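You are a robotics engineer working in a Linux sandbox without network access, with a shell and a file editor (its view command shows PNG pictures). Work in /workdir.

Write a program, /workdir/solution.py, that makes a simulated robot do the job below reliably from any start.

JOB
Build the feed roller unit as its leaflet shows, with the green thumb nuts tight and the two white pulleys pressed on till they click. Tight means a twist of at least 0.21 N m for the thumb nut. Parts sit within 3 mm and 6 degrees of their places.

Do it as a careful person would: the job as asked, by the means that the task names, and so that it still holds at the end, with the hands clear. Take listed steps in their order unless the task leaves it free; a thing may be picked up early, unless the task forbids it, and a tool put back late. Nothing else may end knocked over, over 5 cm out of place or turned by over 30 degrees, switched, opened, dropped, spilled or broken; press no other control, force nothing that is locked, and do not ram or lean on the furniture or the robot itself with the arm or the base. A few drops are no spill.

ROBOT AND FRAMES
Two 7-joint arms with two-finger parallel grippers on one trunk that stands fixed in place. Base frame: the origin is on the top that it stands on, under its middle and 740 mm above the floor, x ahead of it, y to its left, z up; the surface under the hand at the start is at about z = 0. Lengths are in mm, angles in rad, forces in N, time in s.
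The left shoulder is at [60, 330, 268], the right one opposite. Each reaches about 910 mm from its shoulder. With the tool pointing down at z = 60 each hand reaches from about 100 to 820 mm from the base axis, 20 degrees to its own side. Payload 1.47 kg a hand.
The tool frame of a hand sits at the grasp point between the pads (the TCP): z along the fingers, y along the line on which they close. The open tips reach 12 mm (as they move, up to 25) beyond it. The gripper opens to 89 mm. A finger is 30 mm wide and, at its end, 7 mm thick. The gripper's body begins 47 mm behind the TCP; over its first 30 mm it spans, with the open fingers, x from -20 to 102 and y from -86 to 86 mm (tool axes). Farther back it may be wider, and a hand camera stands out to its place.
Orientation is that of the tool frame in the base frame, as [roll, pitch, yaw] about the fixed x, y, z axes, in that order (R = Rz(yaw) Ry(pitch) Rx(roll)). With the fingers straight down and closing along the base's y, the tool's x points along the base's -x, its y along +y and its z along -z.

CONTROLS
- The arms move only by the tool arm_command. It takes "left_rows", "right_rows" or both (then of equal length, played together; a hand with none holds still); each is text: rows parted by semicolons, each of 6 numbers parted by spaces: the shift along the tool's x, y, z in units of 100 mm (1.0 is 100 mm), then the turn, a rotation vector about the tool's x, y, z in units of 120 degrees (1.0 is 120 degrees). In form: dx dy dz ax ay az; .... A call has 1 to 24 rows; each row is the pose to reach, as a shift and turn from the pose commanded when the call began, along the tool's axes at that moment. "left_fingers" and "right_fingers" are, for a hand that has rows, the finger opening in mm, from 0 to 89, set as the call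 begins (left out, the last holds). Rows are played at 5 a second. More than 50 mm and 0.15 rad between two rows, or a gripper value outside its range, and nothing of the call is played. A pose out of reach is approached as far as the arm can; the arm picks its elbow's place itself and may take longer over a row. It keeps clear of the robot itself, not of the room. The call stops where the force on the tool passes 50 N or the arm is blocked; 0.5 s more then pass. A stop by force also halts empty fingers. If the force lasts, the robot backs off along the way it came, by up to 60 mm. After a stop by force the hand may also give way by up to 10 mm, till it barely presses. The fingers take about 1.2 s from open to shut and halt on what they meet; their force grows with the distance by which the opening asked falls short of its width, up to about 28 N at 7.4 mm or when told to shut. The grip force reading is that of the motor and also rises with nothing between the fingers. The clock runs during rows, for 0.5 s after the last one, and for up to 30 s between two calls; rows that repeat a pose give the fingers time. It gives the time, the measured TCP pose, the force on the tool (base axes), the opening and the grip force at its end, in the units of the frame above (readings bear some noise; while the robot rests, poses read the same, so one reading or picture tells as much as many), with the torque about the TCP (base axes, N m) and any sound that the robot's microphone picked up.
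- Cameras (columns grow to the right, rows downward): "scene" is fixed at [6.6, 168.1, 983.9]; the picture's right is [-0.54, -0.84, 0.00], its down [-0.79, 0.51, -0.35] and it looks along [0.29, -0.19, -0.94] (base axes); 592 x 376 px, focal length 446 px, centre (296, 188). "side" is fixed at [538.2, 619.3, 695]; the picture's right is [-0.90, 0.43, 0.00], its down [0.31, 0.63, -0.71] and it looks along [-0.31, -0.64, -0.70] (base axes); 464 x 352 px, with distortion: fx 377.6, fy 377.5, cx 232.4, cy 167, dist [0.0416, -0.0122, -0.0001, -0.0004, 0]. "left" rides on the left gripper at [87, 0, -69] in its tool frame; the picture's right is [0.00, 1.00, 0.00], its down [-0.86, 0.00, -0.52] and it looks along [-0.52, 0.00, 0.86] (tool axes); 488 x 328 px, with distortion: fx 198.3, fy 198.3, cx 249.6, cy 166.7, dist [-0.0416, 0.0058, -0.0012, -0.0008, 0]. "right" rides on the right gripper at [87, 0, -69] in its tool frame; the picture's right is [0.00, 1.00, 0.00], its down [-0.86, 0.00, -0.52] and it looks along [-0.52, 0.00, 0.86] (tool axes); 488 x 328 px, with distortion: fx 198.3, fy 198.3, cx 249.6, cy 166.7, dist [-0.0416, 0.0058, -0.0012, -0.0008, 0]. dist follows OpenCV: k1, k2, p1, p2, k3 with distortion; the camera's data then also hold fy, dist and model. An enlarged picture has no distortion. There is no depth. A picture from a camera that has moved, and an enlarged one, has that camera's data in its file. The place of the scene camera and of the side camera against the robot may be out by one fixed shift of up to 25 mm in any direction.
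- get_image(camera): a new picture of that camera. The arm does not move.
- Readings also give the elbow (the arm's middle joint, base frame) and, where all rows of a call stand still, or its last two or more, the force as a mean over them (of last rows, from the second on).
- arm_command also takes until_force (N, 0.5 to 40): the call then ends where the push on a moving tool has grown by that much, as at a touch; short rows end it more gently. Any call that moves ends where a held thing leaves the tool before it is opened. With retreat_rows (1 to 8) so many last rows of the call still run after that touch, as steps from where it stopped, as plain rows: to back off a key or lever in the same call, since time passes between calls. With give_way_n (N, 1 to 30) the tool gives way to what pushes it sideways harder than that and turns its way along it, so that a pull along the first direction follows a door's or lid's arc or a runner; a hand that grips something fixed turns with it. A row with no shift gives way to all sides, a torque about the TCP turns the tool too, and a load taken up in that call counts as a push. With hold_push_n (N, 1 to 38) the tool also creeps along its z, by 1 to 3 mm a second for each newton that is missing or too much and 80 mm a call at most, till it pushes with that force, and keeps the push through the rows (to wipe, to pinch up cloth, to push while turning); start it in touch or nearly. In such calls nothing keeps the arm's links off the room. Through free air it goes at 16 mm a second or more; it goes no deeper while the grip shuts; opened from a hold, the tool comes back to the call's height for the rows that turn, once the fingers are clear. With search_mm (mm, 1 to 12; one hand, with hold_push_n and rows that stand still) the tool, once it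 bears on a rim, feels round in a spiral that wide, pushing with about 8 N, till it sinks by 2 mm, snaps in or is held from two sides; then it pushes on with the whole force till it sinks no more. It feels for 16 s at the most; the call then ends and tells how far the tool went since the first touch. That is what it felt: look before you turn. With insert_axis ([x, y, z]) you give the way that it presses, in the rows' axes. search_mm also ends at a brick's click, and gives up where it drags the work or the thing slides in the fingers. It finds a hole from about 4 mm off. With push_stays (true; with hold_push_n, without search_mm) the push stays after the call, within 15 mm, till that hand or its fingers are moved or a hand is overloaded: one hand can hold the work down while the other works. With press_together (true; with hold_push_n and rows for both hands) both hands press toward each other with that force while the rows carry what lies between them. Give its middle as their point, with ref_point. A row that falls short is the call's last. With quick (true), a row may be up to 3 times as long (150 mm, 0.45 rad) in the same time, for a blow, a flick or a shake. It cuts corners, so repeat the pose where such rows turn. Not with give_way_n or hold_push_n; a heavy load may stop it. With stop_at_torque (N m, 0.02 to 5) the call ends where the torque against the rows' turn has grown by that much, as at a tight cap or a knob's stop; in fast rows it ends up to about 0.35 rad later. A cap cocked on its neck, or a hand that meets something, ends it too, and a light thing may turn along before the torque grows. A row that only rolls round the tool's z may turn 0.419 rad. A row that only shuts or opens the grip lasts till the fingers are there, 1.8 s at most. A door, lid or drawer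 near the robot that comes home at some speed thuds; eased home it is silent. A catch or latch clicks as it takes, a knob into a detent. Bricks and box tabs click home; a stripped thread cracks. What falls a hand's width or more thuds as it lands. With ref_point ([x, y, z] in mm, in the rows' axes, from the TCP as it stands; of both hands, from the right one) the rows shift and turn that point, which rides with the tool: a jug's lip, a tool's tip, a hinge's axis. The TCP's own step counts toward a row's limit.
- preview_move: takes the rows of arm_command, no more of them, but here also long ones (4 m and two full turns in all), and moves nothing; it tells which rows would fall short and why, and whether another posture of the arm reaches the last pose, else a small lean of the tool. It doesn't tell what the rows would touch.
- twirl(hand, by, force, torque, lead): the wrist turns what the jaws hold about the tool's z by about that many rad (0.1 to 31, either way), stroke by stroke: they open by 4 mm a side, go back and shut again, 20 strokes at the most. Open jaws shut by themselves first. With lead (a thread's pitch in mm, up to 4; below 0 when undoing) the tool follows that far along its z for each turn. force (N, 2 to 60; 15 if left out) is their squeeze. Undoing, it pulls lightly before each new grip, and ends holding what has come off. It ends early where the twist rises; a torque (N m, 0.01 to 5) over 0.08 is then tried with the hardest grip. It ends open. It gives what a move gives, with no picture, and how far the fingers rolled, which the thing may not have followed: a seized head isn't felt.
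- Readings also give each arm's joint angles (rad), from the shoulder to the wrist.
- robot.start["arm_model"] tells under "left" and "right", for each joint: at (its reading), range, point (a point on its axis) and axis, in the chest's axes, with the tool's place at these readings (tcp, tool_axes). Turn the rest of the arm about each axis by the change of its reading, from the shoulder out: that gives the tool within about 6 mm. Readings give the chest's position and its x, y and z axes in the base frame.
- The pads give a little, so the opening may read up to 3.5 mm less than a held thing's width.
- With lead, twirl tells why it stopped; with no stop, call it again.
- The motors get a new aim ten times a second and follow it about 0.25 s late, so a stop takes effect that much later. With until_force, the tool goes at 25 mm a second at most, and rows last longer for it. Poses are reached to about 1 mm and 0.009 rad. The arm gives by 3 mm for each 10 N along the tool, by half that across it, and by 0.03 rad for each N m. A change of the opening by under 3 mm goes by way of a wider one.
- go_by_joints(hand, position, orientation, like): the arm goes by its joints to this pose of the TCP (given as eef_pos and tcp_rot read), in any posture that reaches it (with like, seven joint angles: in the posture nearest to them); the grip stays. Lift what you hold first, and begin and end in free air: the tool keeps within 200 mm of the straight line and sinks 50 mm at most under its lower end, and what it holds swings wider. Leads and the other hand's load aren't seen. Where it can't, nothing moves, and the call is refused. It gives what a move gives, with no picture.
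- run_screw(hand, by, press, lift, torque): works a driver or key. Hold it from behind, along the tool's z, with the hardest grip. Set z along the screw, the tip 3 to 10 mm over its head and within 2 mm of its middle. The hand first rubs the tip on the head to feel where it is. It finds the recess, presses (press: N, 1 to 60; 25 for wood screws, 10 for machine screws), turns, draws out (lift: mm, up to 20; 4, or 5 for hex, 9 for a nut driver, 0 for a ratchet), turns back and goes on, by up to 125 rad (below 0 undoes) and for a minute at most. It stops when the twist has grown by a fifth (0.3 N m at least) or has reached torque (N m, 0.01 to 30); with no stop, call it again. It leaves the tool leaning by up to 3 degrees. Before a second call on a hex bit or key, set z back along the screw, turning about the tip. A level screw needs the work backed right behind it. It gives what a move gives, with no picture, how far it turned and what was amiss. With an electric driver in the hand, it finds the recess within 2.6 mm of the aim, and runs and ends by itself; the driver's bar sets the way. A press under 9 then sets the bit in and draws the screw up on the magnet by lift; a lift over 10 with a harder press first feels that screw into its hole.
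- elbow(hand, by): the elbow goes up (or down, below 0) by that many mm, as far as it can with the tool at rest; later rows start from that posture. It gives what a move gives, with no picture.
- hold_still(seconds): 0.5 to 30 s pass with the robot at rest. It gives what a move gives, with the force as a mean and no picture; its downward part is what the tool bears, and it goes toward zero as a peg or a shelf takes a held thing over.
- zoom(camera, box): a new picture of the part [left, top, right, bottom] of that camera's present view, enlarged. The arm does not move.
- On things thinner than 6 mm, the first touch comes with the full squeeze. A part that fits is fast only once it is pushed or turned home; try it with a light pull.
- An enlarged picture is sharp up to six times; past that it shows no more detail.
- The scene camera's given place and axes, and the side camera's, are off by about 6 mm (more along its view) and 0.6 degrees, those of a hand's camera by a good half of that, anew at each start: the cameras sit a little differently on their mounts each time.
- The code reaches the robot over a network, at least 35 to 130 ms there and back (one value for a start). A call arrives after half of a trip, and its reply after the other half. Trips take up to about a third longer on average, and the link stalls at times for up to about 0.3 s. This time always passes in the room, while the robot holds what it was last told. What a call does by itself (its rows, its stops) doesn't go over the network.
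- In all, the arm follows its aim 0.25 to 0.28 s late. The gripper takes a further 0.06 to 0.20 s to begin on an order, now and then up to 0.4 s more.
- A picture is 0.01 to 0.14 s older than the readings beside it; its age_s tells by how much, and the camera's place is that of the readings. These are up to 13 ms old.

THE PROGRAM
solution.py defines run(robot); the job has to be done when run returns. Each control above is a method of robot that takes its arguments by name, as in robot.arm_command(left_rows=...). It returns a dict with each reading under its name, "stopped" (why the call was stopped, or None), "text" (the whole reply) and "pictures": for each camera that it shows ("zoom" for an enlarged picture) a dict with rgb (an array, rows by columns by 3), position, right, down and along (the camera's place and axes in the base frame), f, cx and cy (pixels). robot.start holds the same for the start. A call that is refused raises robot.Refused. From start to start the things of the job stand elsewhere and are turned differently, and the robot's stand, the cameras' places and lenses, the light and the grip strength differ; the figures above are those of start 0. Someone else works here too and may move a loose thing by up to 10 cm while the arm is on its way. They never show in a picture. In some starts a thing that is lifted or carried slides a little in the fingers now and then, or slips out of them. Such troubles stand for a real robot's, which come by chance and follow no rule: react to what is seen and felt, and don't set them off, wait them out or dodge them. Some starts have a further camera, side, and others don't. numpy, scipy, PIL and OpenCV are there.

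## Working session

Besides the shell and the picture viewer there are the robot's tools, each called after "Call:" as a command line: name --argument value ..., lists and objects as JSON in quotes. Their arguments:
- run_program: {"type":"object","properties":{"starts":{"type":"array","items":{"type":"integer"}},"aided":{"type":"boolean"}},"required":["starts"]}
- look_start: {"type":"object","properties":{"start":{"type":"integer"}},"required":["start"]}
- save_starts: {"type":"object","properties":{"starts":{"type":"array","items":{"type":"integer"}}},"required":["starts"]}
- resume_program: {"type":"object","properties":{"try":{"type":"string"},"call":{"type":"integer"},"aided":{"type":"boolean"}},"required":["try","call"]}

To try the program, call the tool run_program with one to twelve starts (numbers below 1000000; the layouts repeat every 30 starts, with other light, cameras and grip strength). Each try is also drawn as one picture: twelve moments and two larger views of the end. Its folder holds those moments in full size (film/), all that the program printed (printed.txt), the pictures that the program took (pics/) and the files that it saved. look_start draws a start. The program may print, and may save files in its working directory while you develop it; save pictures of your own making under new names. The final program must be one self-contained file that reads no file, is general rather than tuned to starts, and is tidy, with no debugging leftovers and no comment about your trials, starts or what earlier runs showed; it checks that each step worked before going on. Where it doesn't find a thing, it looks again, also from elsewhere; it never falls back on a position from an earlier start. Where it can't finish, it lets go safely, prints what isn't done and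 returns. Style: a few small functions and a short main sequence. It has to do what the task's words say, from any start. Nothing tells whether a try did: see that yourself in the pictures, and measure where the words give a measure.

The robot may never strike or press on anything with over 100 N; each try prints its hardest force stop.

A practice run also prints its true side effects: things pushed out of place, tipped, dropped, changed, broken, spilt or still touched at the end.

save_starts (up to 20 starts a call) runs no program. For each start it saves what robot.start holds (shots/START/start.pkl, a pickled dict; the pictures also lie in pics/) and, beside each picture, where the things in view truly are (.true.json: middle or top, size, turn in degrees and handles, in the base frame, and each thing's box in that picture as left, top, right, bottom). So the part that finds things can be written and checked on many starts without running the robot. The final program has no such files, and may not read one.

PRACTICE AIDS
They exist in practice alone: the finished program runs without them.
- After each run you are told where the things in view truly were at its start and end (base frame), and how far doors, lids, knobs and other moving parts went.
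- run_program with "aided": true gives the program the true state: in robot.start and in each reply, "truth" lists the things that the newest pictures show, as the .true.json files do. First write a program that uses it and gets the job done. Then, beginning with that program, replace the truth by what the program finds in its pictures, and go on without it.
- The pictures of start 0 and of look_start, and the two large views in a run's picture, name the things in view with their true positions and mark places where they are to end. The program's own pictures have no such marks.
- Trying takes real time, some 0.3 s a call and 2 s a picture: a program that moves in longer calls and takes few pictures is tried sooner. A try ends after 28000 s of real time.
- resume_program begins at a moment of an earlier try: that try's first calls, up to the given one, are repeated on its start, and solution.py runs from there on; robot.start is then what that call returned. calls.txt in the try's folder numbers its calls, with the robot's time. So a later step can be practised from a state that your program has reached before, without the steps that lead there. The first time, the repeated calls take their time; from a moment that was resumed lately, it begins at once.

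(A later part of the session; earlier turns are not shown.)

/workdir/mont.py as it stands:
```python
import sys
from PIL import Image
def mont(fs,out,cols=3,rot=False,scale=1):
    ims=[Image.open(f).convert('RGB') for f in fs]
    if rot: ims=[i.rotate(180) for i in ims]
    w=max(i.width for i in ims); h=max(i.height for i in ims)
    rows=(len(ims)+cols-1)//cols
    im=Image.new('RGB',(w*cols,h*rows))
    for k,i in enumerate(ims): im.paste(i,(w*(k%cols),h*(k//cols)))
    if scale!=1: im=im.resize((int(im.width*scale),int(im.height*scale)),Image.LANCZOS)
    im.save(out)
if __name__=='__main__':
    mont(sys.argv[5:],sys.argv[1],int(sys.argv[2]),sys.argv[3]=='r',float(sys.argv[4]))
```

View /workdir/v/a.png

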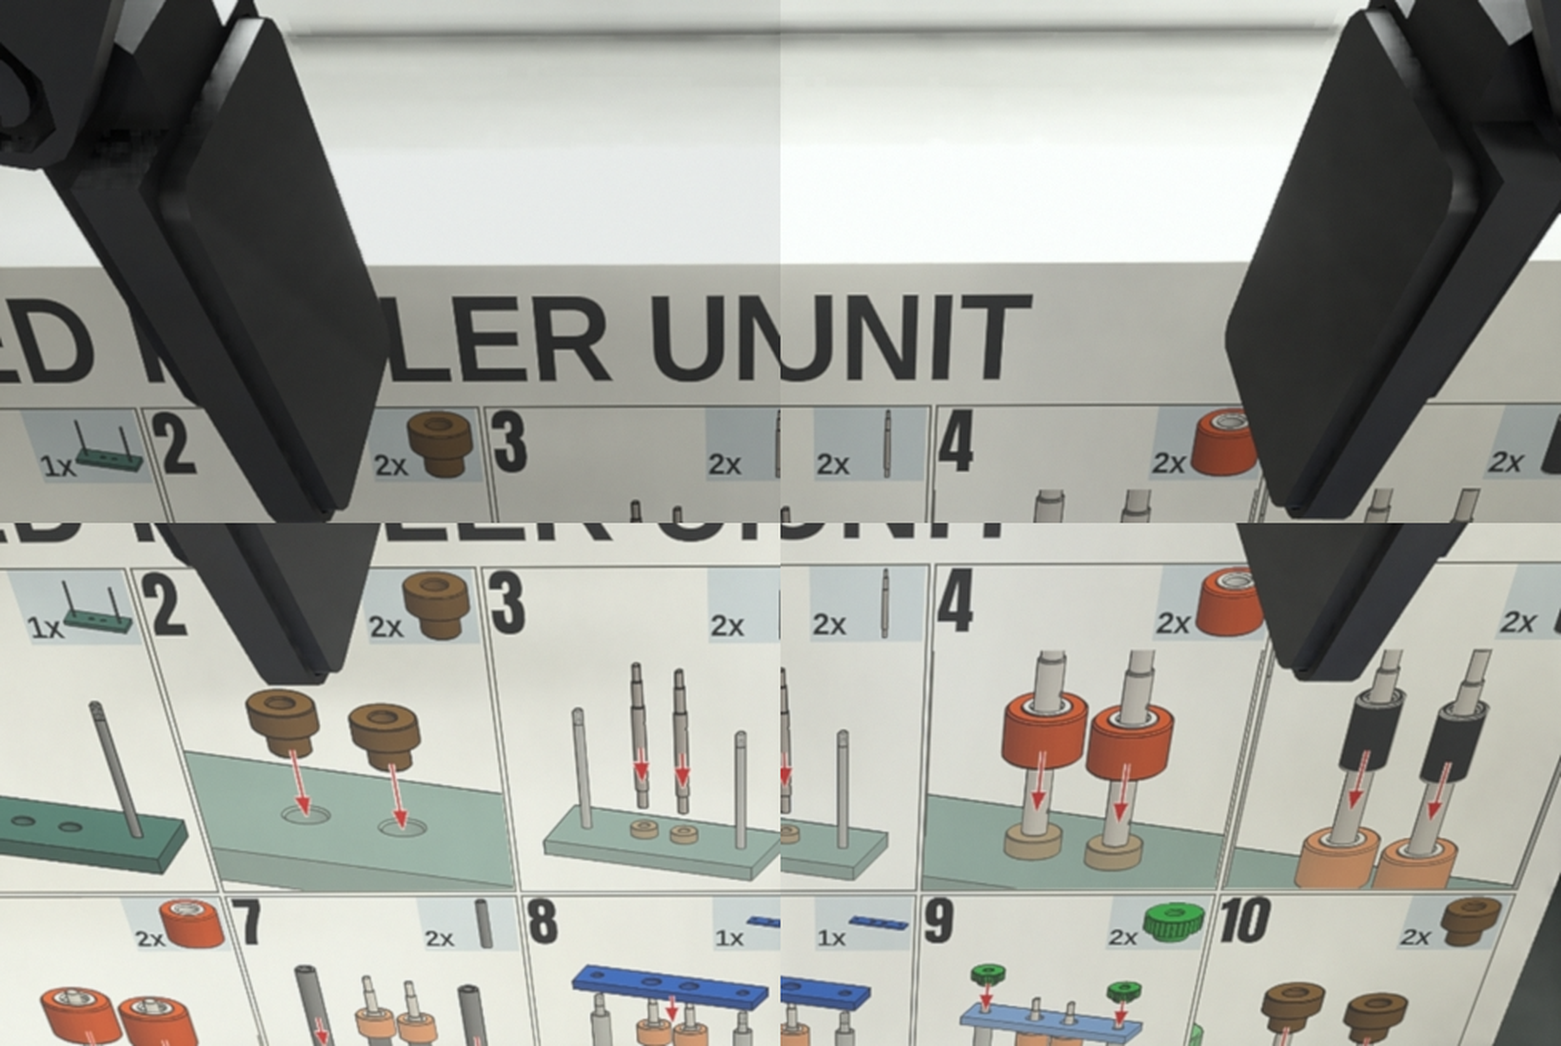

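View /workdir/v/b.png

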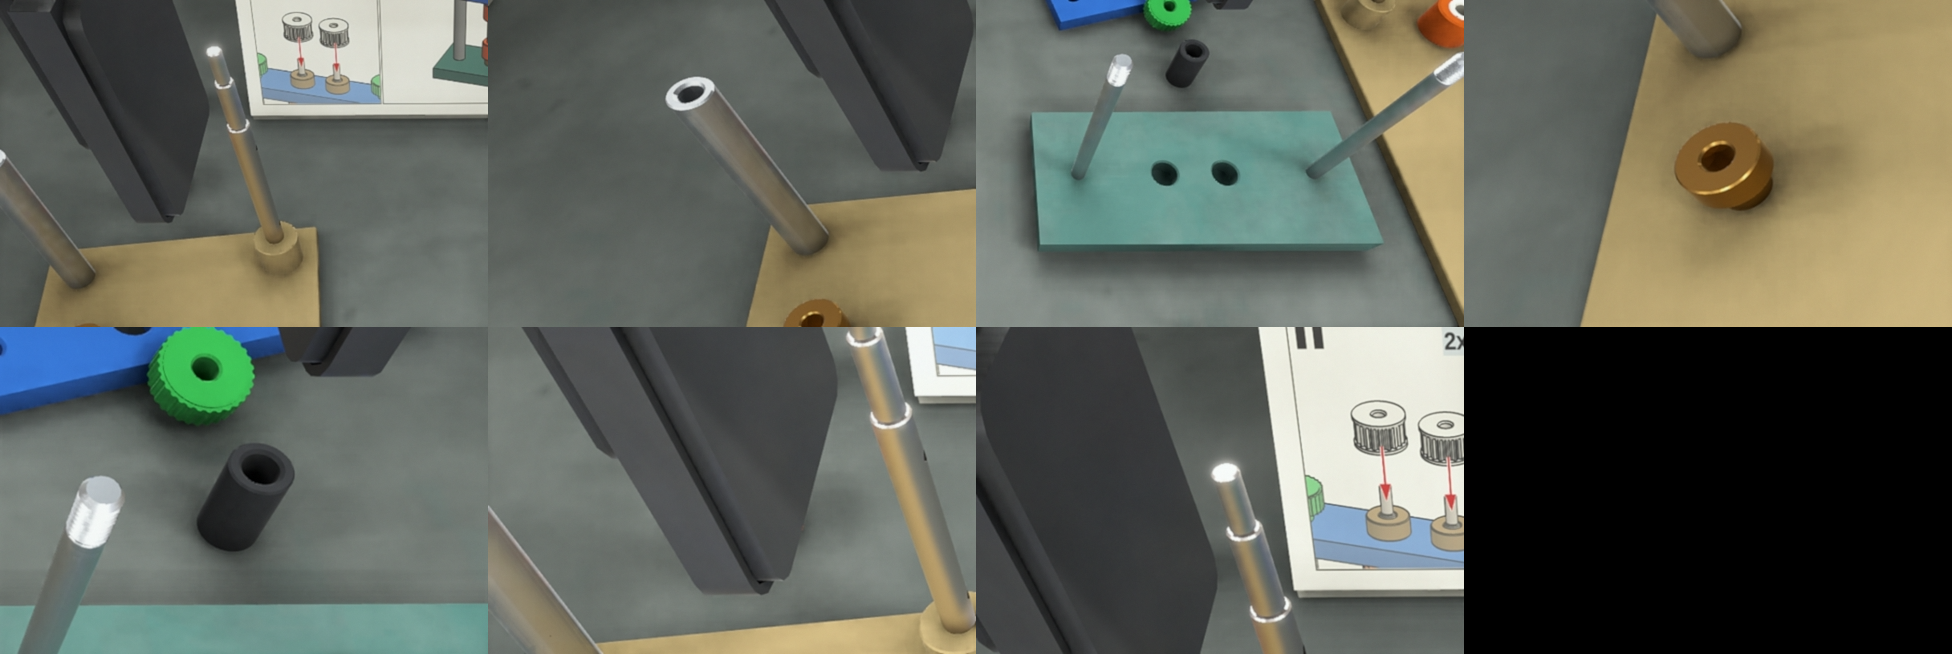

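View /workdir/v/c.png

```text
The path /workdir/v/c.png does not exist. Please provide a valid path.
```

```bash
cd /workdir; P=runs/004_start0/pics; ls $P | tr '\n' ' '; python3 mont.py v/c.png 4 n 1 $P/01[89]_*.png $P/02*_zoom.png; python3 mont.py v/d.png 3 n 1 shots/1[2-7]/pics/000_scene.png; python3 mont.py v/e.png 3 n 1 shots/1[89]/pics/000_scene.png shots/2[0-3]/pics/000_scene.png;  python3 mont.py v/f.png 3 n 1 shots/2[4-9]/pics/000_scene.png
```

```text
000_left.json 000_left.png 000_right.json 000_right.png 000_scene.json 000_scene.png 000_side.json 000_side.png 003_left.json 003_left.png 004_zoom.json 004_zoom.png 005_zoom.json 005_zoom.png 006_zoom.json 006_zoom.png 007_zoom.json 007_zoom.png 010_left.json 010_left.png 011_zoom.json 011_zoom.png 012_zoom.json 012_zoom.png 013_zoom.json 013_zoom.png 014_zoom.json 014_zoom.png 015_zoom.json 015_zoom.png 016_zoom.json 016_zoom.png 017_zoom.json 017_zoom.png 018_zoom.json 018_zoom.png 019_side.json 019_side.png 020_zoom.json 020_zoom.png 021_zoom.json 021_zoom.png 022_zoom.json 022_zoom.png 023_zoom.json 023_zoom.png 
```

View /workdir/v/c.png

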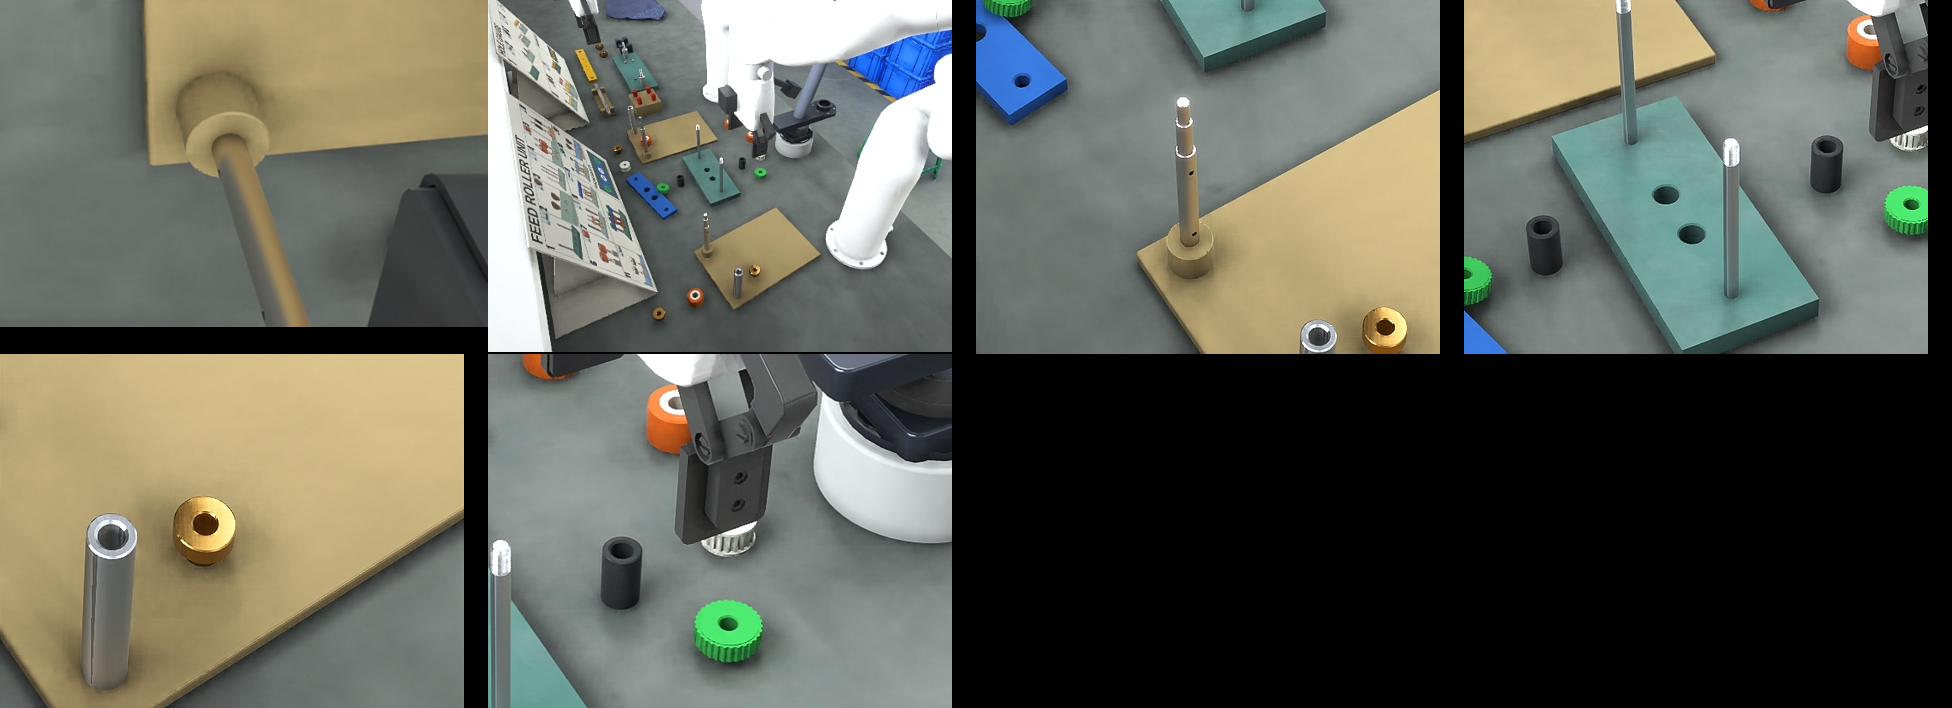

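View /workdir/v/d.png

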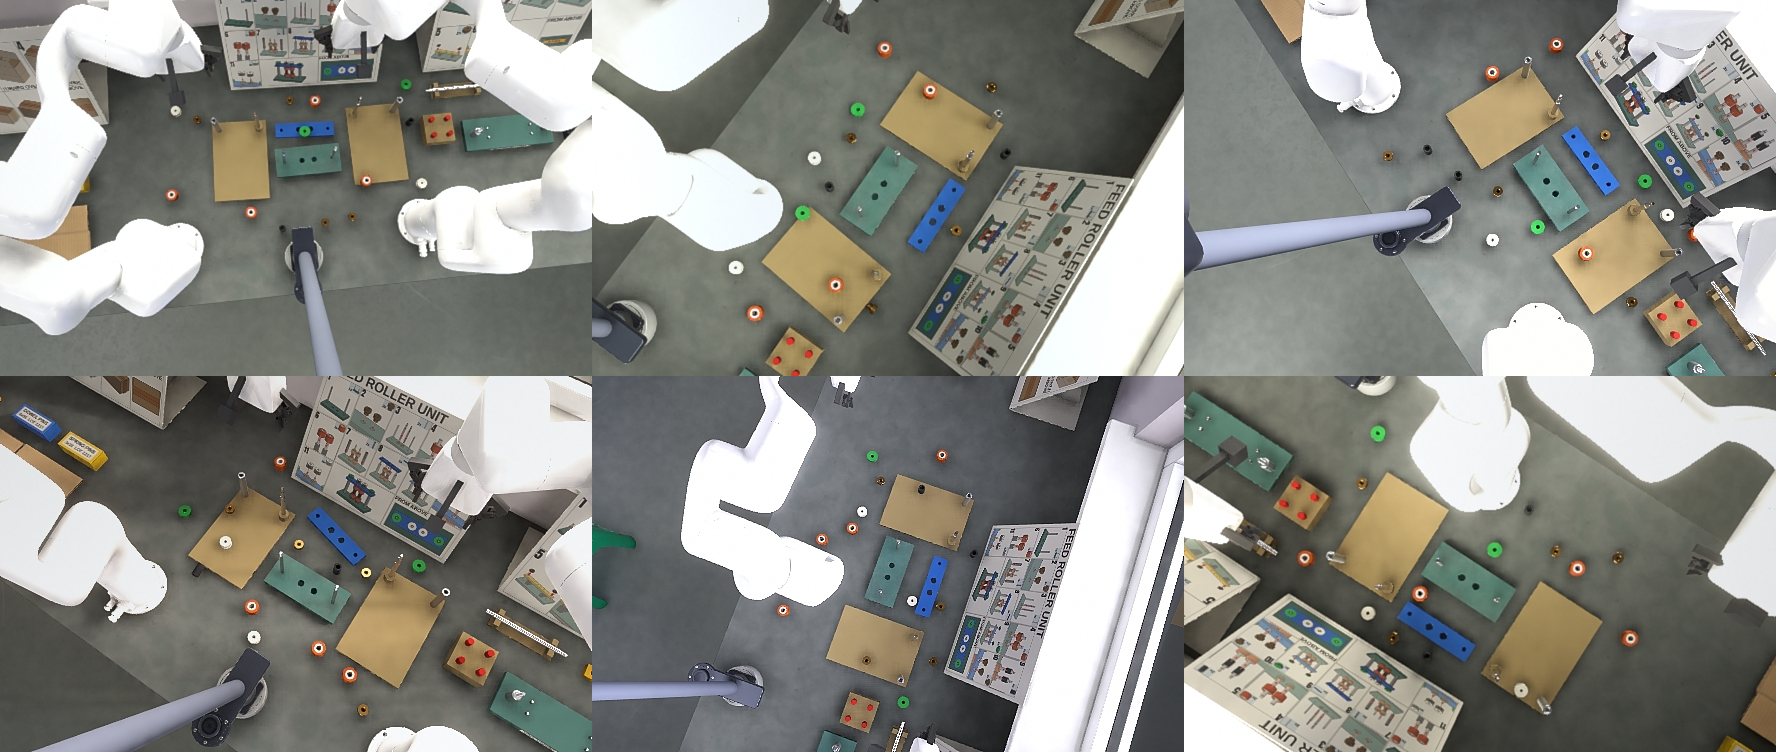

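View /workdir/v/e.png

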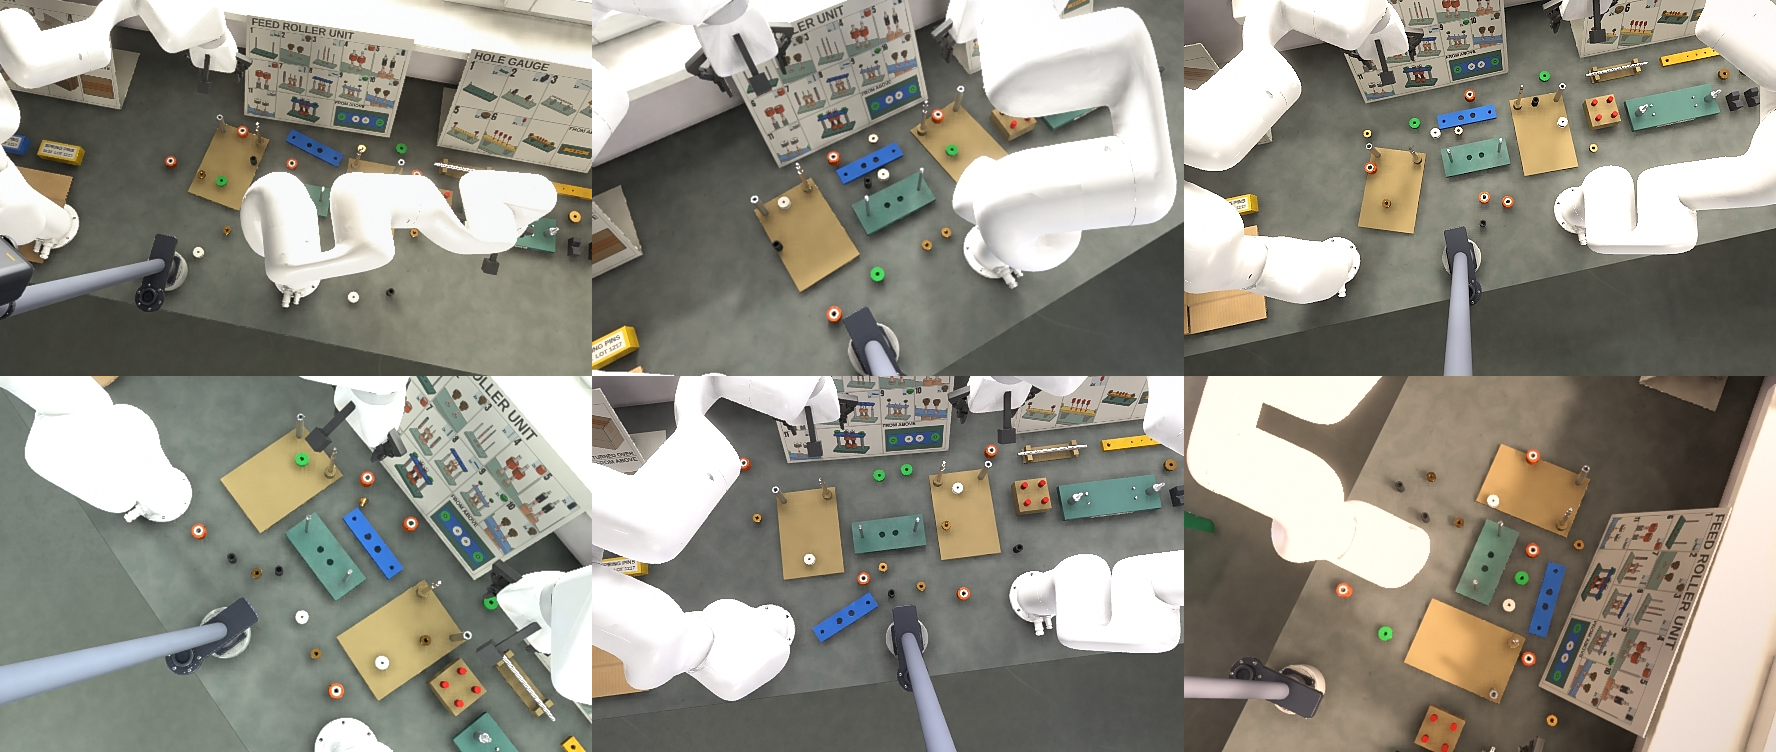

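View /workdir/v/f.png

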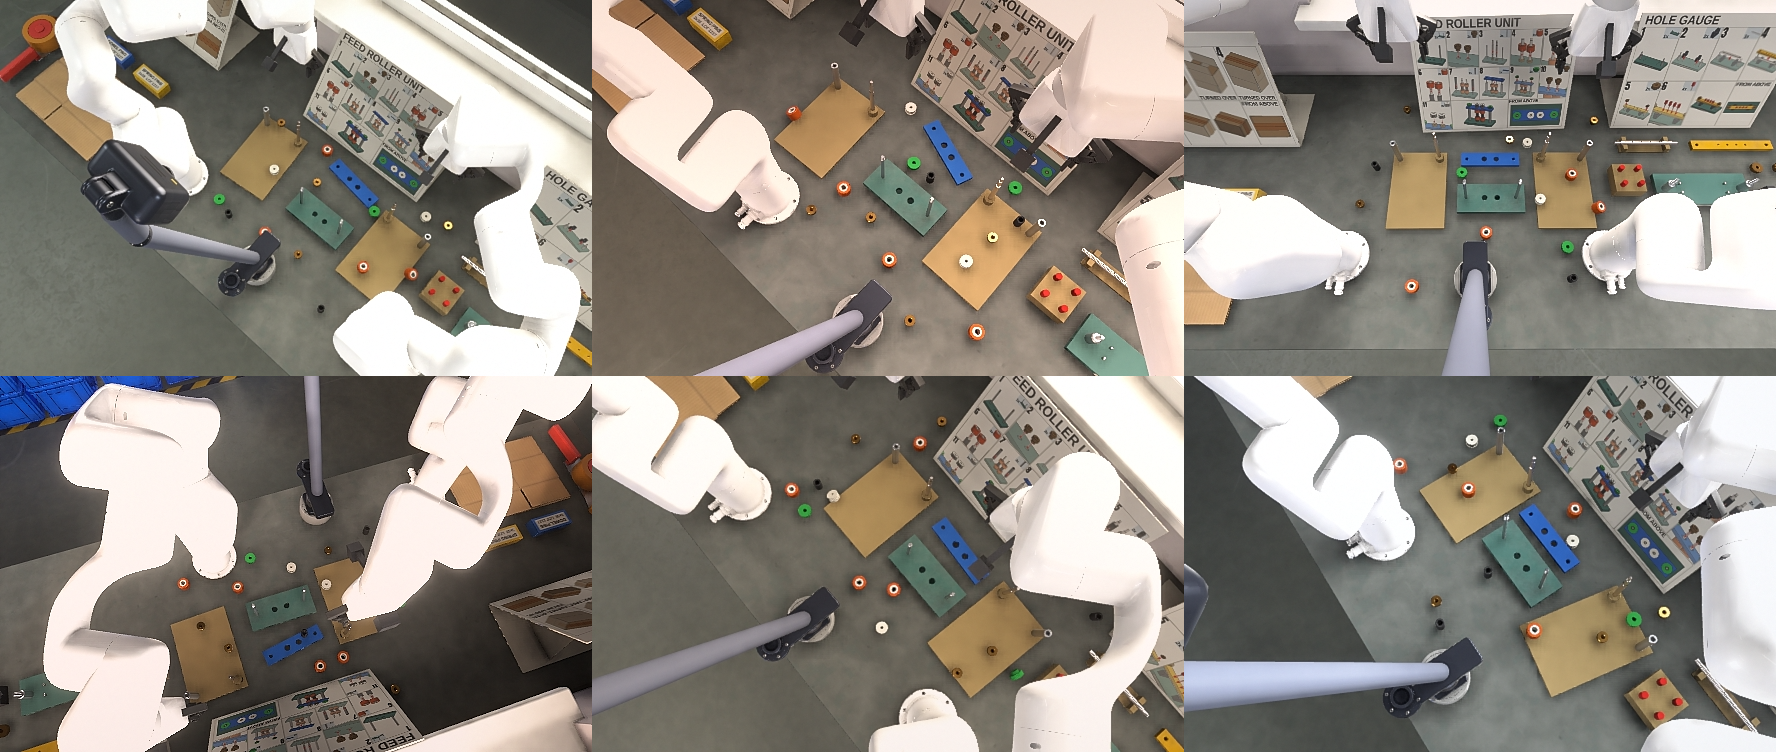

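```bash
cd /workdir
mkdir -p dev; cat > dev/lib0.py <<'EOF'
import numpy as np, pickle, cv2, time
from scipy.spatial.transform import Rotation as Rot
UP=np.array([0,0,1.])
def tool(yaw,pitch=0.):
    """tool x (camera side) points to yaw; pitch>0 raises the camera side"""
    return Rot.from_euler('z',yaw).as_matrix()@Rot.from_euler('y',-pitch).as_matrix()@np.diag([1.,-1,-1])
class Arm:
    def __init__(s,robot,side):
        s.robot,s.side=robot,side; s.read(robot.start)
        pic=robot.start['pictures'][side]; s.lens=pic
    def read(s,r):
        s.r=r; s.p=np.array(r[s.side+'_eef_pos']); s.R=Rot.from_euler('xyz',r[s.side+'_tcp_rot']).as_matrix()
        s.q=np.array(r[s.side+'_joint angles']); s.w=r[s.side+'_grip_width']; s.F=np.array(r[s.side+'_force']); s.T=np.array(r[s.side+'_wrist_torque'])
        return r
    def rows(s,poses):
        return '; '.join(' '.join('%.5f'%v for v in np.r_[s.R.T@(p-s.p)/100,Rot.from_matrix(s.R.T@R).as_rotvec()/np.radians(120)]) for p,R in poses)
    def line(s,p,R,step=40):
        p=np.array(p,float); rv=Rot.from_matrix(s.R.T@R).as_rotvec()
        n=int(max(1,np.ceil(np.linalg.norm(p-s.p)/step),np.ceil(np.linalg.norm(rv)/0.14)))
        return [(s.p+(p-s.p)*k/n,s.R@Rot.from_rotvec(rv*k/n).as_matrix()) for k in range(1,n+1)]
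    def move(s,p,R=None,fingers=None,step=40,**kw):
        R=s.R if R is None else R
        while True:
            ps=s.line(p,R,step); a={s.side+'_rows':s.rows(ps[:24])}
            if fingers is not None: a[s.side+'_fingers']=fingers
            r=s.read(s.robot.arm_command(**a,**kw))
            if len(ps)<=24 or r['stopped']: return r
    def grip(s,w):
        return s.read(s.robot.arm_command(**{s.side+'_rows':'0 0 0 0 0 0',s.side+'_fingers':w}))
    def look(s,P,size):
        d=s.R.T@(np.array(P)-s.p)-[87,0,-69]
        x,y,z=d[1],d@[-.856,0,-.517],d@[-.517,0,.856]
        L=s.lens; x,y=x/z,y/z; r2=x*x+y*y; k=1+L['dist'][0]*r2+L['dist'][1]*r2*r2
        u,v=L['cx']+L['f']*x*k,L['cy']+L['f']*y*k
        h=min(max(size/z*L['f']/2,27),164); w=h*488/328
        u=np.clip(u,w,488-w); v=np.clip(v,h,328-h)
        pic=s.robot.zoom(camera=s.side,box=[round(u-w),round(v-h),round(u+w),round(v+h)])['pictures']['zoom']
        pic=dict(pic,p=s.p.copy(),R=s.R.copy(),q=s.q.copy(),w=s.w)
        return pic
    def eye_at(s,P,dist,yaw,pitch=0,ang=20):
        """place camera so P is dist away, ang degrees off tool z toward -x"""
        R=tool(yaw,pitch); a=np.radians(ang)
        return np.array(P)-R@(np.array([87,0,-69])+dist*np.array([-np.sin(a),0,np.cos(a)])),R
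def brief(a,tag=''):
    print(tag,'t',a.r['clock'],'p',a.p,'rot',a.r[a.side+'_tcp_rot'],'F',a.F,'T',a.T,'w',a.w,a.r[a.side+'_finger_force'],'stop',a.r['stopped'])
EOF
cat dev/lib0.py > solution.py; cat >> solution.py <<'EOF'
def run(robot):
    L,Rt=Arm(robot,'left'),Arm(robot,'right')
    t=time.time()
    r=robot.preview_move(left_rows=L.rows([(np.array([200,100,200.]),L.R),(np.array([107,247,30.]),L.R),(np.array([900,247,30.]),L.R)]))
    print(r, time.time()-t)
    r=Rt.move([430,-350,300]); print(r.keys(), r['text'], r['pictures'].keys(), time.time()-t)
    pics=[]
    B=np.array([260,5,15.])
    L.move([300,100,300],tool(np.radians(180)))
    for yaw,pitch,dist,ang in [(180,0,300,10),(150,0,300,25),(120,0,300,0),(60,0,300,10),(0,0,300,20),(-60,0,300,10),(-60,0.35,330,10),(-60,-0.3,330,10),(-120,0,300,10),(-120,0,420,10)][2:]:
        if len(pics)==0:
            L.move([300,100,300],tool(np.radians(-120)));  L.move([300,100,300],tool(np.radians(0)))
            L.move([300,100,300],tool(np.radians(100)))
        p,R=L.eye_at(B,dist,np.radians(yaw),pitch,ang)
        t=time.time()
        L.move(p,R); print(yaw,'err',L.p-p,np.degrees(Rot.from_matrix(L.R@R.T).as_rotvec()).round(2),L.q,L.r['stopped'],time.time()-t)
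        L.move(p,R); print('   err',L.p-p,np.degrees(Rot.from_matrix(L.R@R.T).as_rotvec()).round(2),time.time()-t)
        pics.append(L.look(B,150)); print(time.time()-t)
    # finger tips
    L.move([200,200,250],tool(np.radians(-60)))
    L.move([180,130,250],tool(np.radians(-30)))
    for w in (89,70,50,40,30,20,10,0):
        L.move([140,150,40],tool(np.radians(-30)),fingers=w); L.grip(w)
        t=time.time()
        L.move([140,150,0],until_force=3,step=2); brief(L,'tip %d'%w); print(time.time()-t)
        if w==89: print(L.r['text'])
        L.move(L.p+[0,0,20])
    pickle.dump(pics,open('calib.pkl','wb'))
EOF
```

```text
(no output)
```

Call:
run_program --starts '[0]'

```text
start 0: the program ran to its end; ended at 86 s after 64 calls; force stops 0; side effects: none; picture: runs/005_start0/film.png
truly, at the start (base frame, mm): bronze bush middle [297.0, 302.0, 17.0], turned -136.0 degrees; roller shaft middle [362.0, 215.0, 75.0], turned 97.0 degrees; feed roller middle [90.0, -76.0, 11.0], turned 118.0 degrees; feed roller middle [425.0, 296.0, 11.0], turned -56.0 degrees; short sleeve middle [169.0, 11.0, 15.0], turned -66.0 degrees; long pillar middle [349.0, 326.0, 52.0], turned 97.0 degrees; bronze bush middle [499.0, 297.0, 9.0], turned 177.0 degrees; bronze bush middle [446.0, -189.0, 9.0], turned -150.0 degrees; roller shaft middle [382.0, -132.0, 75.0], turned 90.0 degrees; feed roller middle [119.0, -155.0, 11.0], turned 10.0 degrees; feed roller middle [368.0, -182.0, 19.0], turned -15.0 degrees; short sleeve middle [337.0, -1.0, 15.0], turned -16.0 degrees; long pillar middle [382.0, -244.0, 52.0], turned 90.0 degrees; bronze bush middle [61.0, -157.0, 9.0], turned -7.0 degrees; top plate middle [417.0, 1.0, 5.0], turned -75.0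 degrees; thumb nut middle [142.0, 60.0, 8.0], turned -105.0 degrees
truly, at the end (base frame, mm): bronze bush middle [297.0, 302.0, 17.0], turned -136.0 degrees; roller shaft middle [362.0, 215.0, 75.0], turned 97.0 degrees; feed roller middle [90.0, -76.0, 11.0], turned 118.0 degrees; feed roller middle [425.0, 296.0, 11.0], turned -56.0 degrees; short sleeve middle [169.0, 11.0, 15.0], turned -66.0 degrees; long pillar middle [349.0, 326.0, 52.0], turned 97.0 degrees; bronze bush middle [499.0, 297.0, 9.0], turned 177.0 degrees; bronze bush middle [446.0, -189.0, 9.0], turned -150.0 degrees; roller shaft middle [382.0, -132.0, 75.0], turned 90.0 degrees; feed roller middle [119.0, -155.0, 11.0], turned 10.0 degrees; feed roller middle [368.0, -182.0, 19.0], turned -15.0 degrees; short sleeve middle [337.0, -1.0, 15.0], turned -16.0 degrees; long pillar middle [382.0, -244.0, 52.0], turned 90.0 degrees; bronze bush middle [61.0, -157.0, 9.0], turned -7.0 degrees; top plate middle [417.0, 1.0, 5.0], turned -75.0 degrees; thumb nut middle [142.0, 60.0, 8.0], turned -105.0 degrees
.726, -0.909, 2.162, -0.553, 1.492, -2.677]
right_elbow: [37.4, -504.1, 509.1]
left joints allow a turn about the tool's z of: [4.538, -1.745]
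chest position: [0.1, 0.1, 267.9]
chest axes: [[1.0, 0.0, 0.0], [0.0, 1.0, 0.0], [0.0, 0.0, 1.0]]
stopped in row 13 (left hand): the force on the tool changed by as much as was asked; the commanded pose now lies on the row's line, as far along as the tool got
tip 70 t 51.6 p [141.1 148.3  26.5] rot [-3.138, 0.0, -0.524] F [-0.8 -0.1  1.7] T [ 0.01 -0.01  0.  ] w 69.9 0.1 stop stopped in row 8 (left hand): the force on the tool changed by as much as was asked; the commanded pose now lies on the row's line, as far along as the tool got
1.6212310791015625
tip 50 t 56.8 p [141.5 149.5  30.6] rot [-3.14, 0.0, -0.526] F [-0.1  0.5  0.1] T [ 0.01  0.01 -0.02] w 49.9 0.0 stop stopped in row 7 (left hand): the force on the tool changed by as much as was asked; the commanded pose now lies on the row's line, as far along as the tool got
1.4143147468566895
tip 40 t 62.5 p [141.5 151.5  24.3] rot [-3.142, 0.0, -0.526] F [-0.7 -0.8  0.8] T [-0.03  0.01 -0.03] w 40.0 0.0 stop stopped in row 10 (left hand): the force on the tool changed by as much as was asked; the commanded pose now lies on the row's line, as far along as the tool got
1.7338802814483643
tip 30 t 68.1 p [141.3 148.7  25.1] rot [-3.135, 0.0, -0.524] F [-0.1 -0.2  0.8] T [ 0.    0.01 -0.01] w 29.8 0.0 stop stopped in row 9 (left hand): the force on the tool changed by as much as was asked; the commanded pose now lies on the row's line, as far along as the tool got
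1.1215119361877441
tip 20 t 73.8 p [139.9 149.8  25.4] rot [3.142, 0.009, -0.52] F [ 0.2 -0.5  0. ] T [-0.02  0.   -0.01] w 20.0 0.1 stop stopped in row 10 (left hand): the force on the tool changed by as much as was asked; the commanded pose now lies on the row's line, as far along as the tool got
1.2369916439056396
tip 10 t 79.3 p [141.3 150.6  25.1] rot [3.14, -0.002, -0.52] F [ 0.7 -0.3  0.4] T [ 0.02 -0.03  0.02] w 10.1 0.1 stop stopped in row 10 (left hand): the force on the tool changed by as much as was asked; the commanded pose now lies on the row's line, as far along as the tool got
0.9347302913665771
tip 0 t 85.2 p [140.5 149.4  24.4] rot [-3.135, -0.002, -0.52] F [ 0.3 -0.7 -0.1] T [-0.02  0.02 -0.03] w 0.0 22.4 stop stopped in row 10 (left hand): the force on the tool changed by as much as was asked; the commanded pose now lies on the row's line, as far along as the tool got
1.3718421459197998
```

```bash
cd /workdir; cut -c1-900 runs/005_start0/printed.txt | grep -v -E "^(chest|right_|left_(el|joint))" | head -70; ls runs/005_start0 runs/005_start0/pics | tr '\n' ' '; python3 mont.py v/a.png 4 n 0.8 runs/005_start0/pics/*zoom.png
```

```text
{'stopped': None, 'text': 'left hand would fall short: row 2, 3 (row 2: joint 2, 4 at its end (1 is at the shoulder); short by 81.0 mm and 0.0 rad; no clear posture reaches the last pose from here)', 'left hand would fall short': 'row 2, 3 (row 2: joint 2, 4 at its end (1 is at the shoulder); short by 81.0 mm and 0.0 rad; no clear posture reaches the last pose from here)', 'pictures': {}} 0.4243330955505371
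dict_keys(['stopped', 'text', 'clock', 'left_eef_pos', 'left_tcp_rot', 'left_force', 'left_wrist_torque', 'left_grip_width', 'left_finger_force', 'left_joint angles', 'left_elbow', 'right_eef_pos', 'right_tcp_rot', 'right_force', 'right_wrist_torque', 'right_grip_width', 'right_finger_force', 'right_joint angles', 'right_elbow', "right joints allow a turn about the tool's z of", 'chest position', 'chest axes', 'pictures']) clock: 1.8
left_eef_pos: [376.2, 108.9, 348.6]
left_tcp_rot: [-3.141, 0.0, -3.14]
left_force: [0.2, -0.6, -0.1]
left_wrist_torque: [0.04, 0.0, -0.02]
left_grip_width: 89.0
left_finger_force: 0.1
right joints allow a turn about the tool's z of: [6.283, -1.047]
120 err [-2.5        -1.05578987 -2.9       ] [-0.    0.24 -0.31] [-0.351 -0.065  1.354  2.012  0.073  1.147  3.061] None 1.1164071559906006
   err [ 1.1        -0.45578987  0.5       ] [-0.2   0.12  0.21] 1.6558692455291748
2.25148606300354
60 err [2.15277335 0.82909018 1.9576741 ] [-0.09 -0.38 -0.01] [ 0.103 -0.408  0.88   2.244  0.332  1.182  1.859] None 1.0813722610473633
   err [-0.04722665  0.32909018 -0.3423259 ] [0.25 0.09 0.1 ] 1.533562183380127
2.224365472793579
0 err [-1.106043    0.2         0.39221376] [ 0.09 -0.   -0.23] [ 0.274 -0.339  0.653  2.309  0.223  1.115  0.794] None 1.1129157543182373
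   err [ 0.693957    0.2        -0.40778624] [ 0.09 -0.   -0.11] 1.561363697052002
2.2782163619995117
-60 err [-1.14722665 -1.52909018 -0.4423259 ] [-0.17 -0.06  0.3 ] [ 0.52  -0.476  0.438  2.414  0.215  1.169 -0.213] None 1.0372867584228516
   err [0.15277335 0.27090982 0.7576741 ] [-0.19 -0.01 -0.1 ] 1.7683351039886475
2.3325071334838867
-60 err [ 1.43646848 -0.97570193 -1.98405986] [-0.24 -0.04 -0.02] [ 0.672 -1.15   0.26   2.883  0.363  1.065 -0.351] None 0.6430034637451172
   err [-0.56353152  0.32429807  1.61594014] [0.04 0.05 0.  ] 1.0375449657440186
1.6881179809570312
-60 err [ 0.56028428  1.44518871 -0.72909807] [0.44 0.15 0.16] [ 0.482  0.112  0.572  1.782 -0.056  1.574  0.026] None 0.8844306468963623
   err [-0.43971572 -0.65481129 -1.42909807] [ 0.1  -0.29 -0.31] 1.313915729522705
2.1673073768615723
-120 err [-1.15277335  0.57090982  1.8576741 ] [-0.36  0.17  0.19] [ 0.532 -0.391  0.358  2.358  0.152  1.155 -1.29 ] None 1.236739158630371
   err [ 1.04722665 -0.92909018 -0.4423259 ] [ 0.29 -0.06  0.14] 1.6766822338104248
2.3621020317077637
-120 err [0.46611731 0.61695781 2.48074373] [-0.35 -0.04  0.14] [ 0.536 -0.375  0.354  2.005  0.131  1.487 -1.236] None 0.7716069221496582
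   err [ 0.16611731 -0.48304219 -0.51925627] [ 0.28  0.14 -0.38] 1.1982762813568115
2.222337245941162
tip 89 t 46.7 p [139.8 149.6  20.3] rot [-3.138, 0.002, -0.524] F [ 0.  -0.1  0.1] T [ 0.02 -0.01  0.  ] w 89.0 0.2 stop stopped in row 13 (left hand): the force on the tool changed by as much as was asked; the commanded pose now lies on the row's line, as far along as the tool got
2.1113169193267822
clock: 46.7
left_eef_pos: [139.8, 149.6, 20.3]
left_tcp_rot: [-3.138, 0.002, -0.524]
left_force: [0.0, -0.1, 0.1]
left_wrist_torque: [0.02, -0.01, 0.0]
left_grip_width: 89.0
left_finger_force: 0.2
left joints allow a turn about the tool's z of: [4.538, -1.745]
stopped in row 13 (left hand): the force on the tool changed by as much as was asked; the commanded pose now lies on the row's line, as far along as the tool got
tip 70 t 51.6 p [141.1 148.3  26.5] rot [-3.138, 0.0, -0.524] F [-0.8 -0.1  1.7] T [ 0.01 -0.01  0.  ] w 69.9 0.1 stop stopped in row 8 (left hand): the force on the tool changed by as much as was asked; the commanded pose now lies on the row's line, as far along as the tool got
1.6212310791015625
tip 50 t 56.8 p [141.5 149.5  30.6] rot [-3.14, 0.0, -0.526] F [-0.1  0.5  0.1] T [ 0.01  0.01 -0.02] w 49.9 0.0 stop stopped in row 7 (left hand): the force on the tool changed by as much as was asked; the commanded pose now lies on the row's line, as far along as the tool got
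1.4143147468566895
tip 40 t 62.5 p [141.5 151.5  24.3] rot [-3.142, 0.0, -0.526] F [-0.7 -0.8  0.8] T [-0.03  0.01 -0.03] w 40.0 0.0 stop stopped in row 10 (left hand): the force on the tool changed by as much as was asked; the commanded pose now lies on the row's line, as far along as the tool got
1.7338802814483643
tip 30 t 68.1 p [141.3 148.7  25.1] rot [-3.135, 0.0, -0.524] F [-0.1 -0.2  0.8] T [ 0.    0.01 -0.01] w 29.8 0.0 stop stopped in row 9 (left hand): the force on the tool changed by as much as was asked; the commanded pose now lies on the row's line, as far along as the tool got
1.1215119361877441
tip 20 t 73.8 p [139.9 149.8  25.4] rot [3.142, 0.009, -0.52] F [ 0.2 -0.5  0. ] T [-0.02  0.   -0.01] w 20.0 0.1 stop stopped in row 10 (left hand): the force on the tool changed by as much as was asked; the commanded pose now lies on the row's line, as far along as the tool got
1.2369916439056396
tip 10 t 79.3 p [141.3 150.6  25.1] rot [3.14, -0.002, -0.52] F [ 0.7 -0.3  0.4] T [ 0.02 -0.03  0.02] w 10.1 0.1 stop stopped in row 10 (left hand): the force on the tool changed by as much as was asked; the commanded pose now lies on the row's line, as far along as the tool got
0.9347302913665771
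tip 0 t 85.2 p [140.5 149.4  24.4] rot [-3.135, -0.002, -0.52] F [ 0.3 -0.7 -0.1] T [-0.02  0.02 -0.03] w 0.0 22.4 stop stopped in row 10 (left hand): the force on the tool changed by as much as was asked; the commanded pose now lies on the row's line, as far along as the tool got
1.3718421459197998
runs/005_start0: calib.pkl calls.txt film film.png pics printed.txt solution.py  runs/005_start0/pics: 000_left.json 000_left.png 000_right.json 000_right.png 000_scene.json 000_scene.png 000_side.json 000_side.png 011_zoom.json 011_zoom.png 015_zoom.json 015_zoom.png 018_zoom.json 018_zoom.png 022_zoom.json 022_zoom.png 025_zoom.json 025_zoom.png 029_zoom.json 029_zoom.png 032_zoom.json 032_zoom.png 036_zoom.json 036_zoom.png 
```

View /workdir/v/a.png

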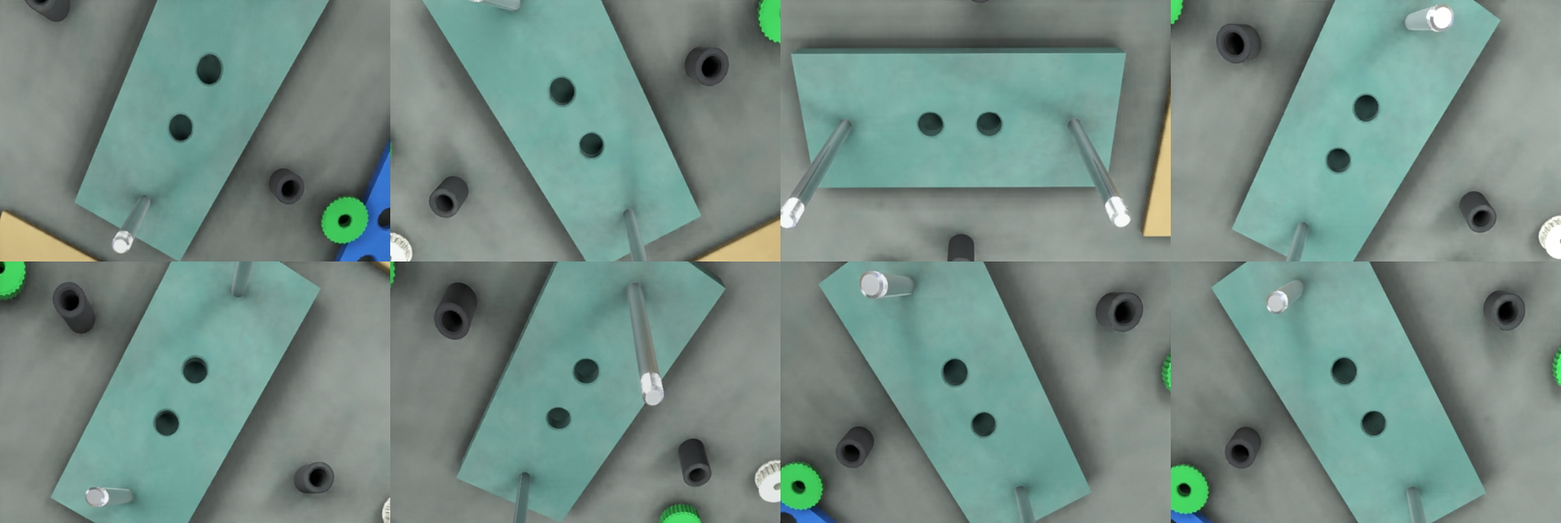

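```bash
cd /workdir; cat dev/lib0.py > solution.py; cat >> solution.py <<'EOF'
def run(robot):
    L,Rt=Arm(robot,'left'),Arm(robot,'right')
    Rt.move([430,-450,300])
    L.move([300,100,300],tool(np.radians(-100)))
    L.move([300,50,200],tool(np.radians(0)))
    L.read(robot.hold_still(seconds=1))
    p0=L.p.copy(); R0=L.R.copy(); c=np.zeros(3)
    def go(d,hold=0,n=1):
        nonlocal c
        d=np.array(d,float); c+=d
        rows=['%.5f %.5f %.5f 0 0 0'%tuple(np.diag([1,-1,-1])@d/100*k/n) for k in range(1,n+1)]; rows+=rows[-1:]*hold
        L.read(robot.arm_command(left_rows='; '.join(rows)))
        print(d,hold,'err',(L.p-p0-c).round(1),np.degrees(Rot.from_matrix(L.R@R0.T).as_rotvec()).round(2),L.F)
    for d in [(0,0,0),(40,0,0),(0,0,0),(0,0,0),(-40,0,0),(0,0,0),(0,40,0),(0,0,0),(0,-40,0),(0,0,0),(0,0,-40),(0,0,0),(0,0,40),(0,0,0)]: go(d)
    print()
    for d in [(40,0,0),(-40,0,0),(0,40,0),(0,-40,0),(0,0,-40),(0,0,40)]: go(d,3)
    print()
    for d in [(.3,0,0)]*6+[(-.3,0,0)]*8+[(0,.3,0)]*6+[(0,-.3,0)]*8+[(0,0,-3)]*8: go(d)
    pics={}
    L.move([300,50,280])
    def views(name,P,size,yaws,dist=200):
        out=[]
        for yaw,pitch,ang in yaws:
            p,R=L.eye_at(P,dist,np.radians(yaw),pitch,ang)
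            L.move([L.p[0],L.p[1],max(L.p[2],220)]); L.move([p[0],p[1],max(p[2],220)],R); L.move(p,R); L.read(robot.hold_still(seconds=.5))
            pic=L.look(P,size); out.append(pic)
        pics[name]=out
    V=[(0,0,0),(0,0,35),(90,0,35),(-90,0,35),(-90,0.35,35)]
    views('base',(260,5,15),150,V+[(-90,-0.35,10)],330)
    V=V[::-1]
    views('nut',(142,60,8),40,V,200); V=V[::-1]
    views('pulley',(105,-5,8),50,[(0,0,0),(0,0,35),(-30,0.3,35)],200)
    views('sleeve',(169,11,15),40,[(-30,0,0),(0,0,35),(-30,0.3,35)],200)
    views('bush',(297,302,17),40,[(-100,0,0),(-100,0,35),(-100,0.3,35),(-150,0.3,35)],260)
    views('roller',(425,296,11),40,[(-100,0,0),(-100,0,35),(-100,0.3,35)],260)
    views('shaft',(362,215,75),130,[(-100,0,0),(-100,0,35),(-100,0.4,35),(-50,0.4,35)],260)
    views('tip',(362,215,125),40,[(-50,0,0),(-50,0,35),(-100,0.4,35)],170)
    views('pillar',(349,326,52),90,[(-100,0,0),(-100,0,35),(-100,0.4,35)],260)
    views('plate',(417,1,10),130,[(-100,0,0),(-60,0,25),(0,0,25)],300)
    pickle.dump(pics,open('parts.pkl','wb'))
EOF
```

```text
(no output)
```

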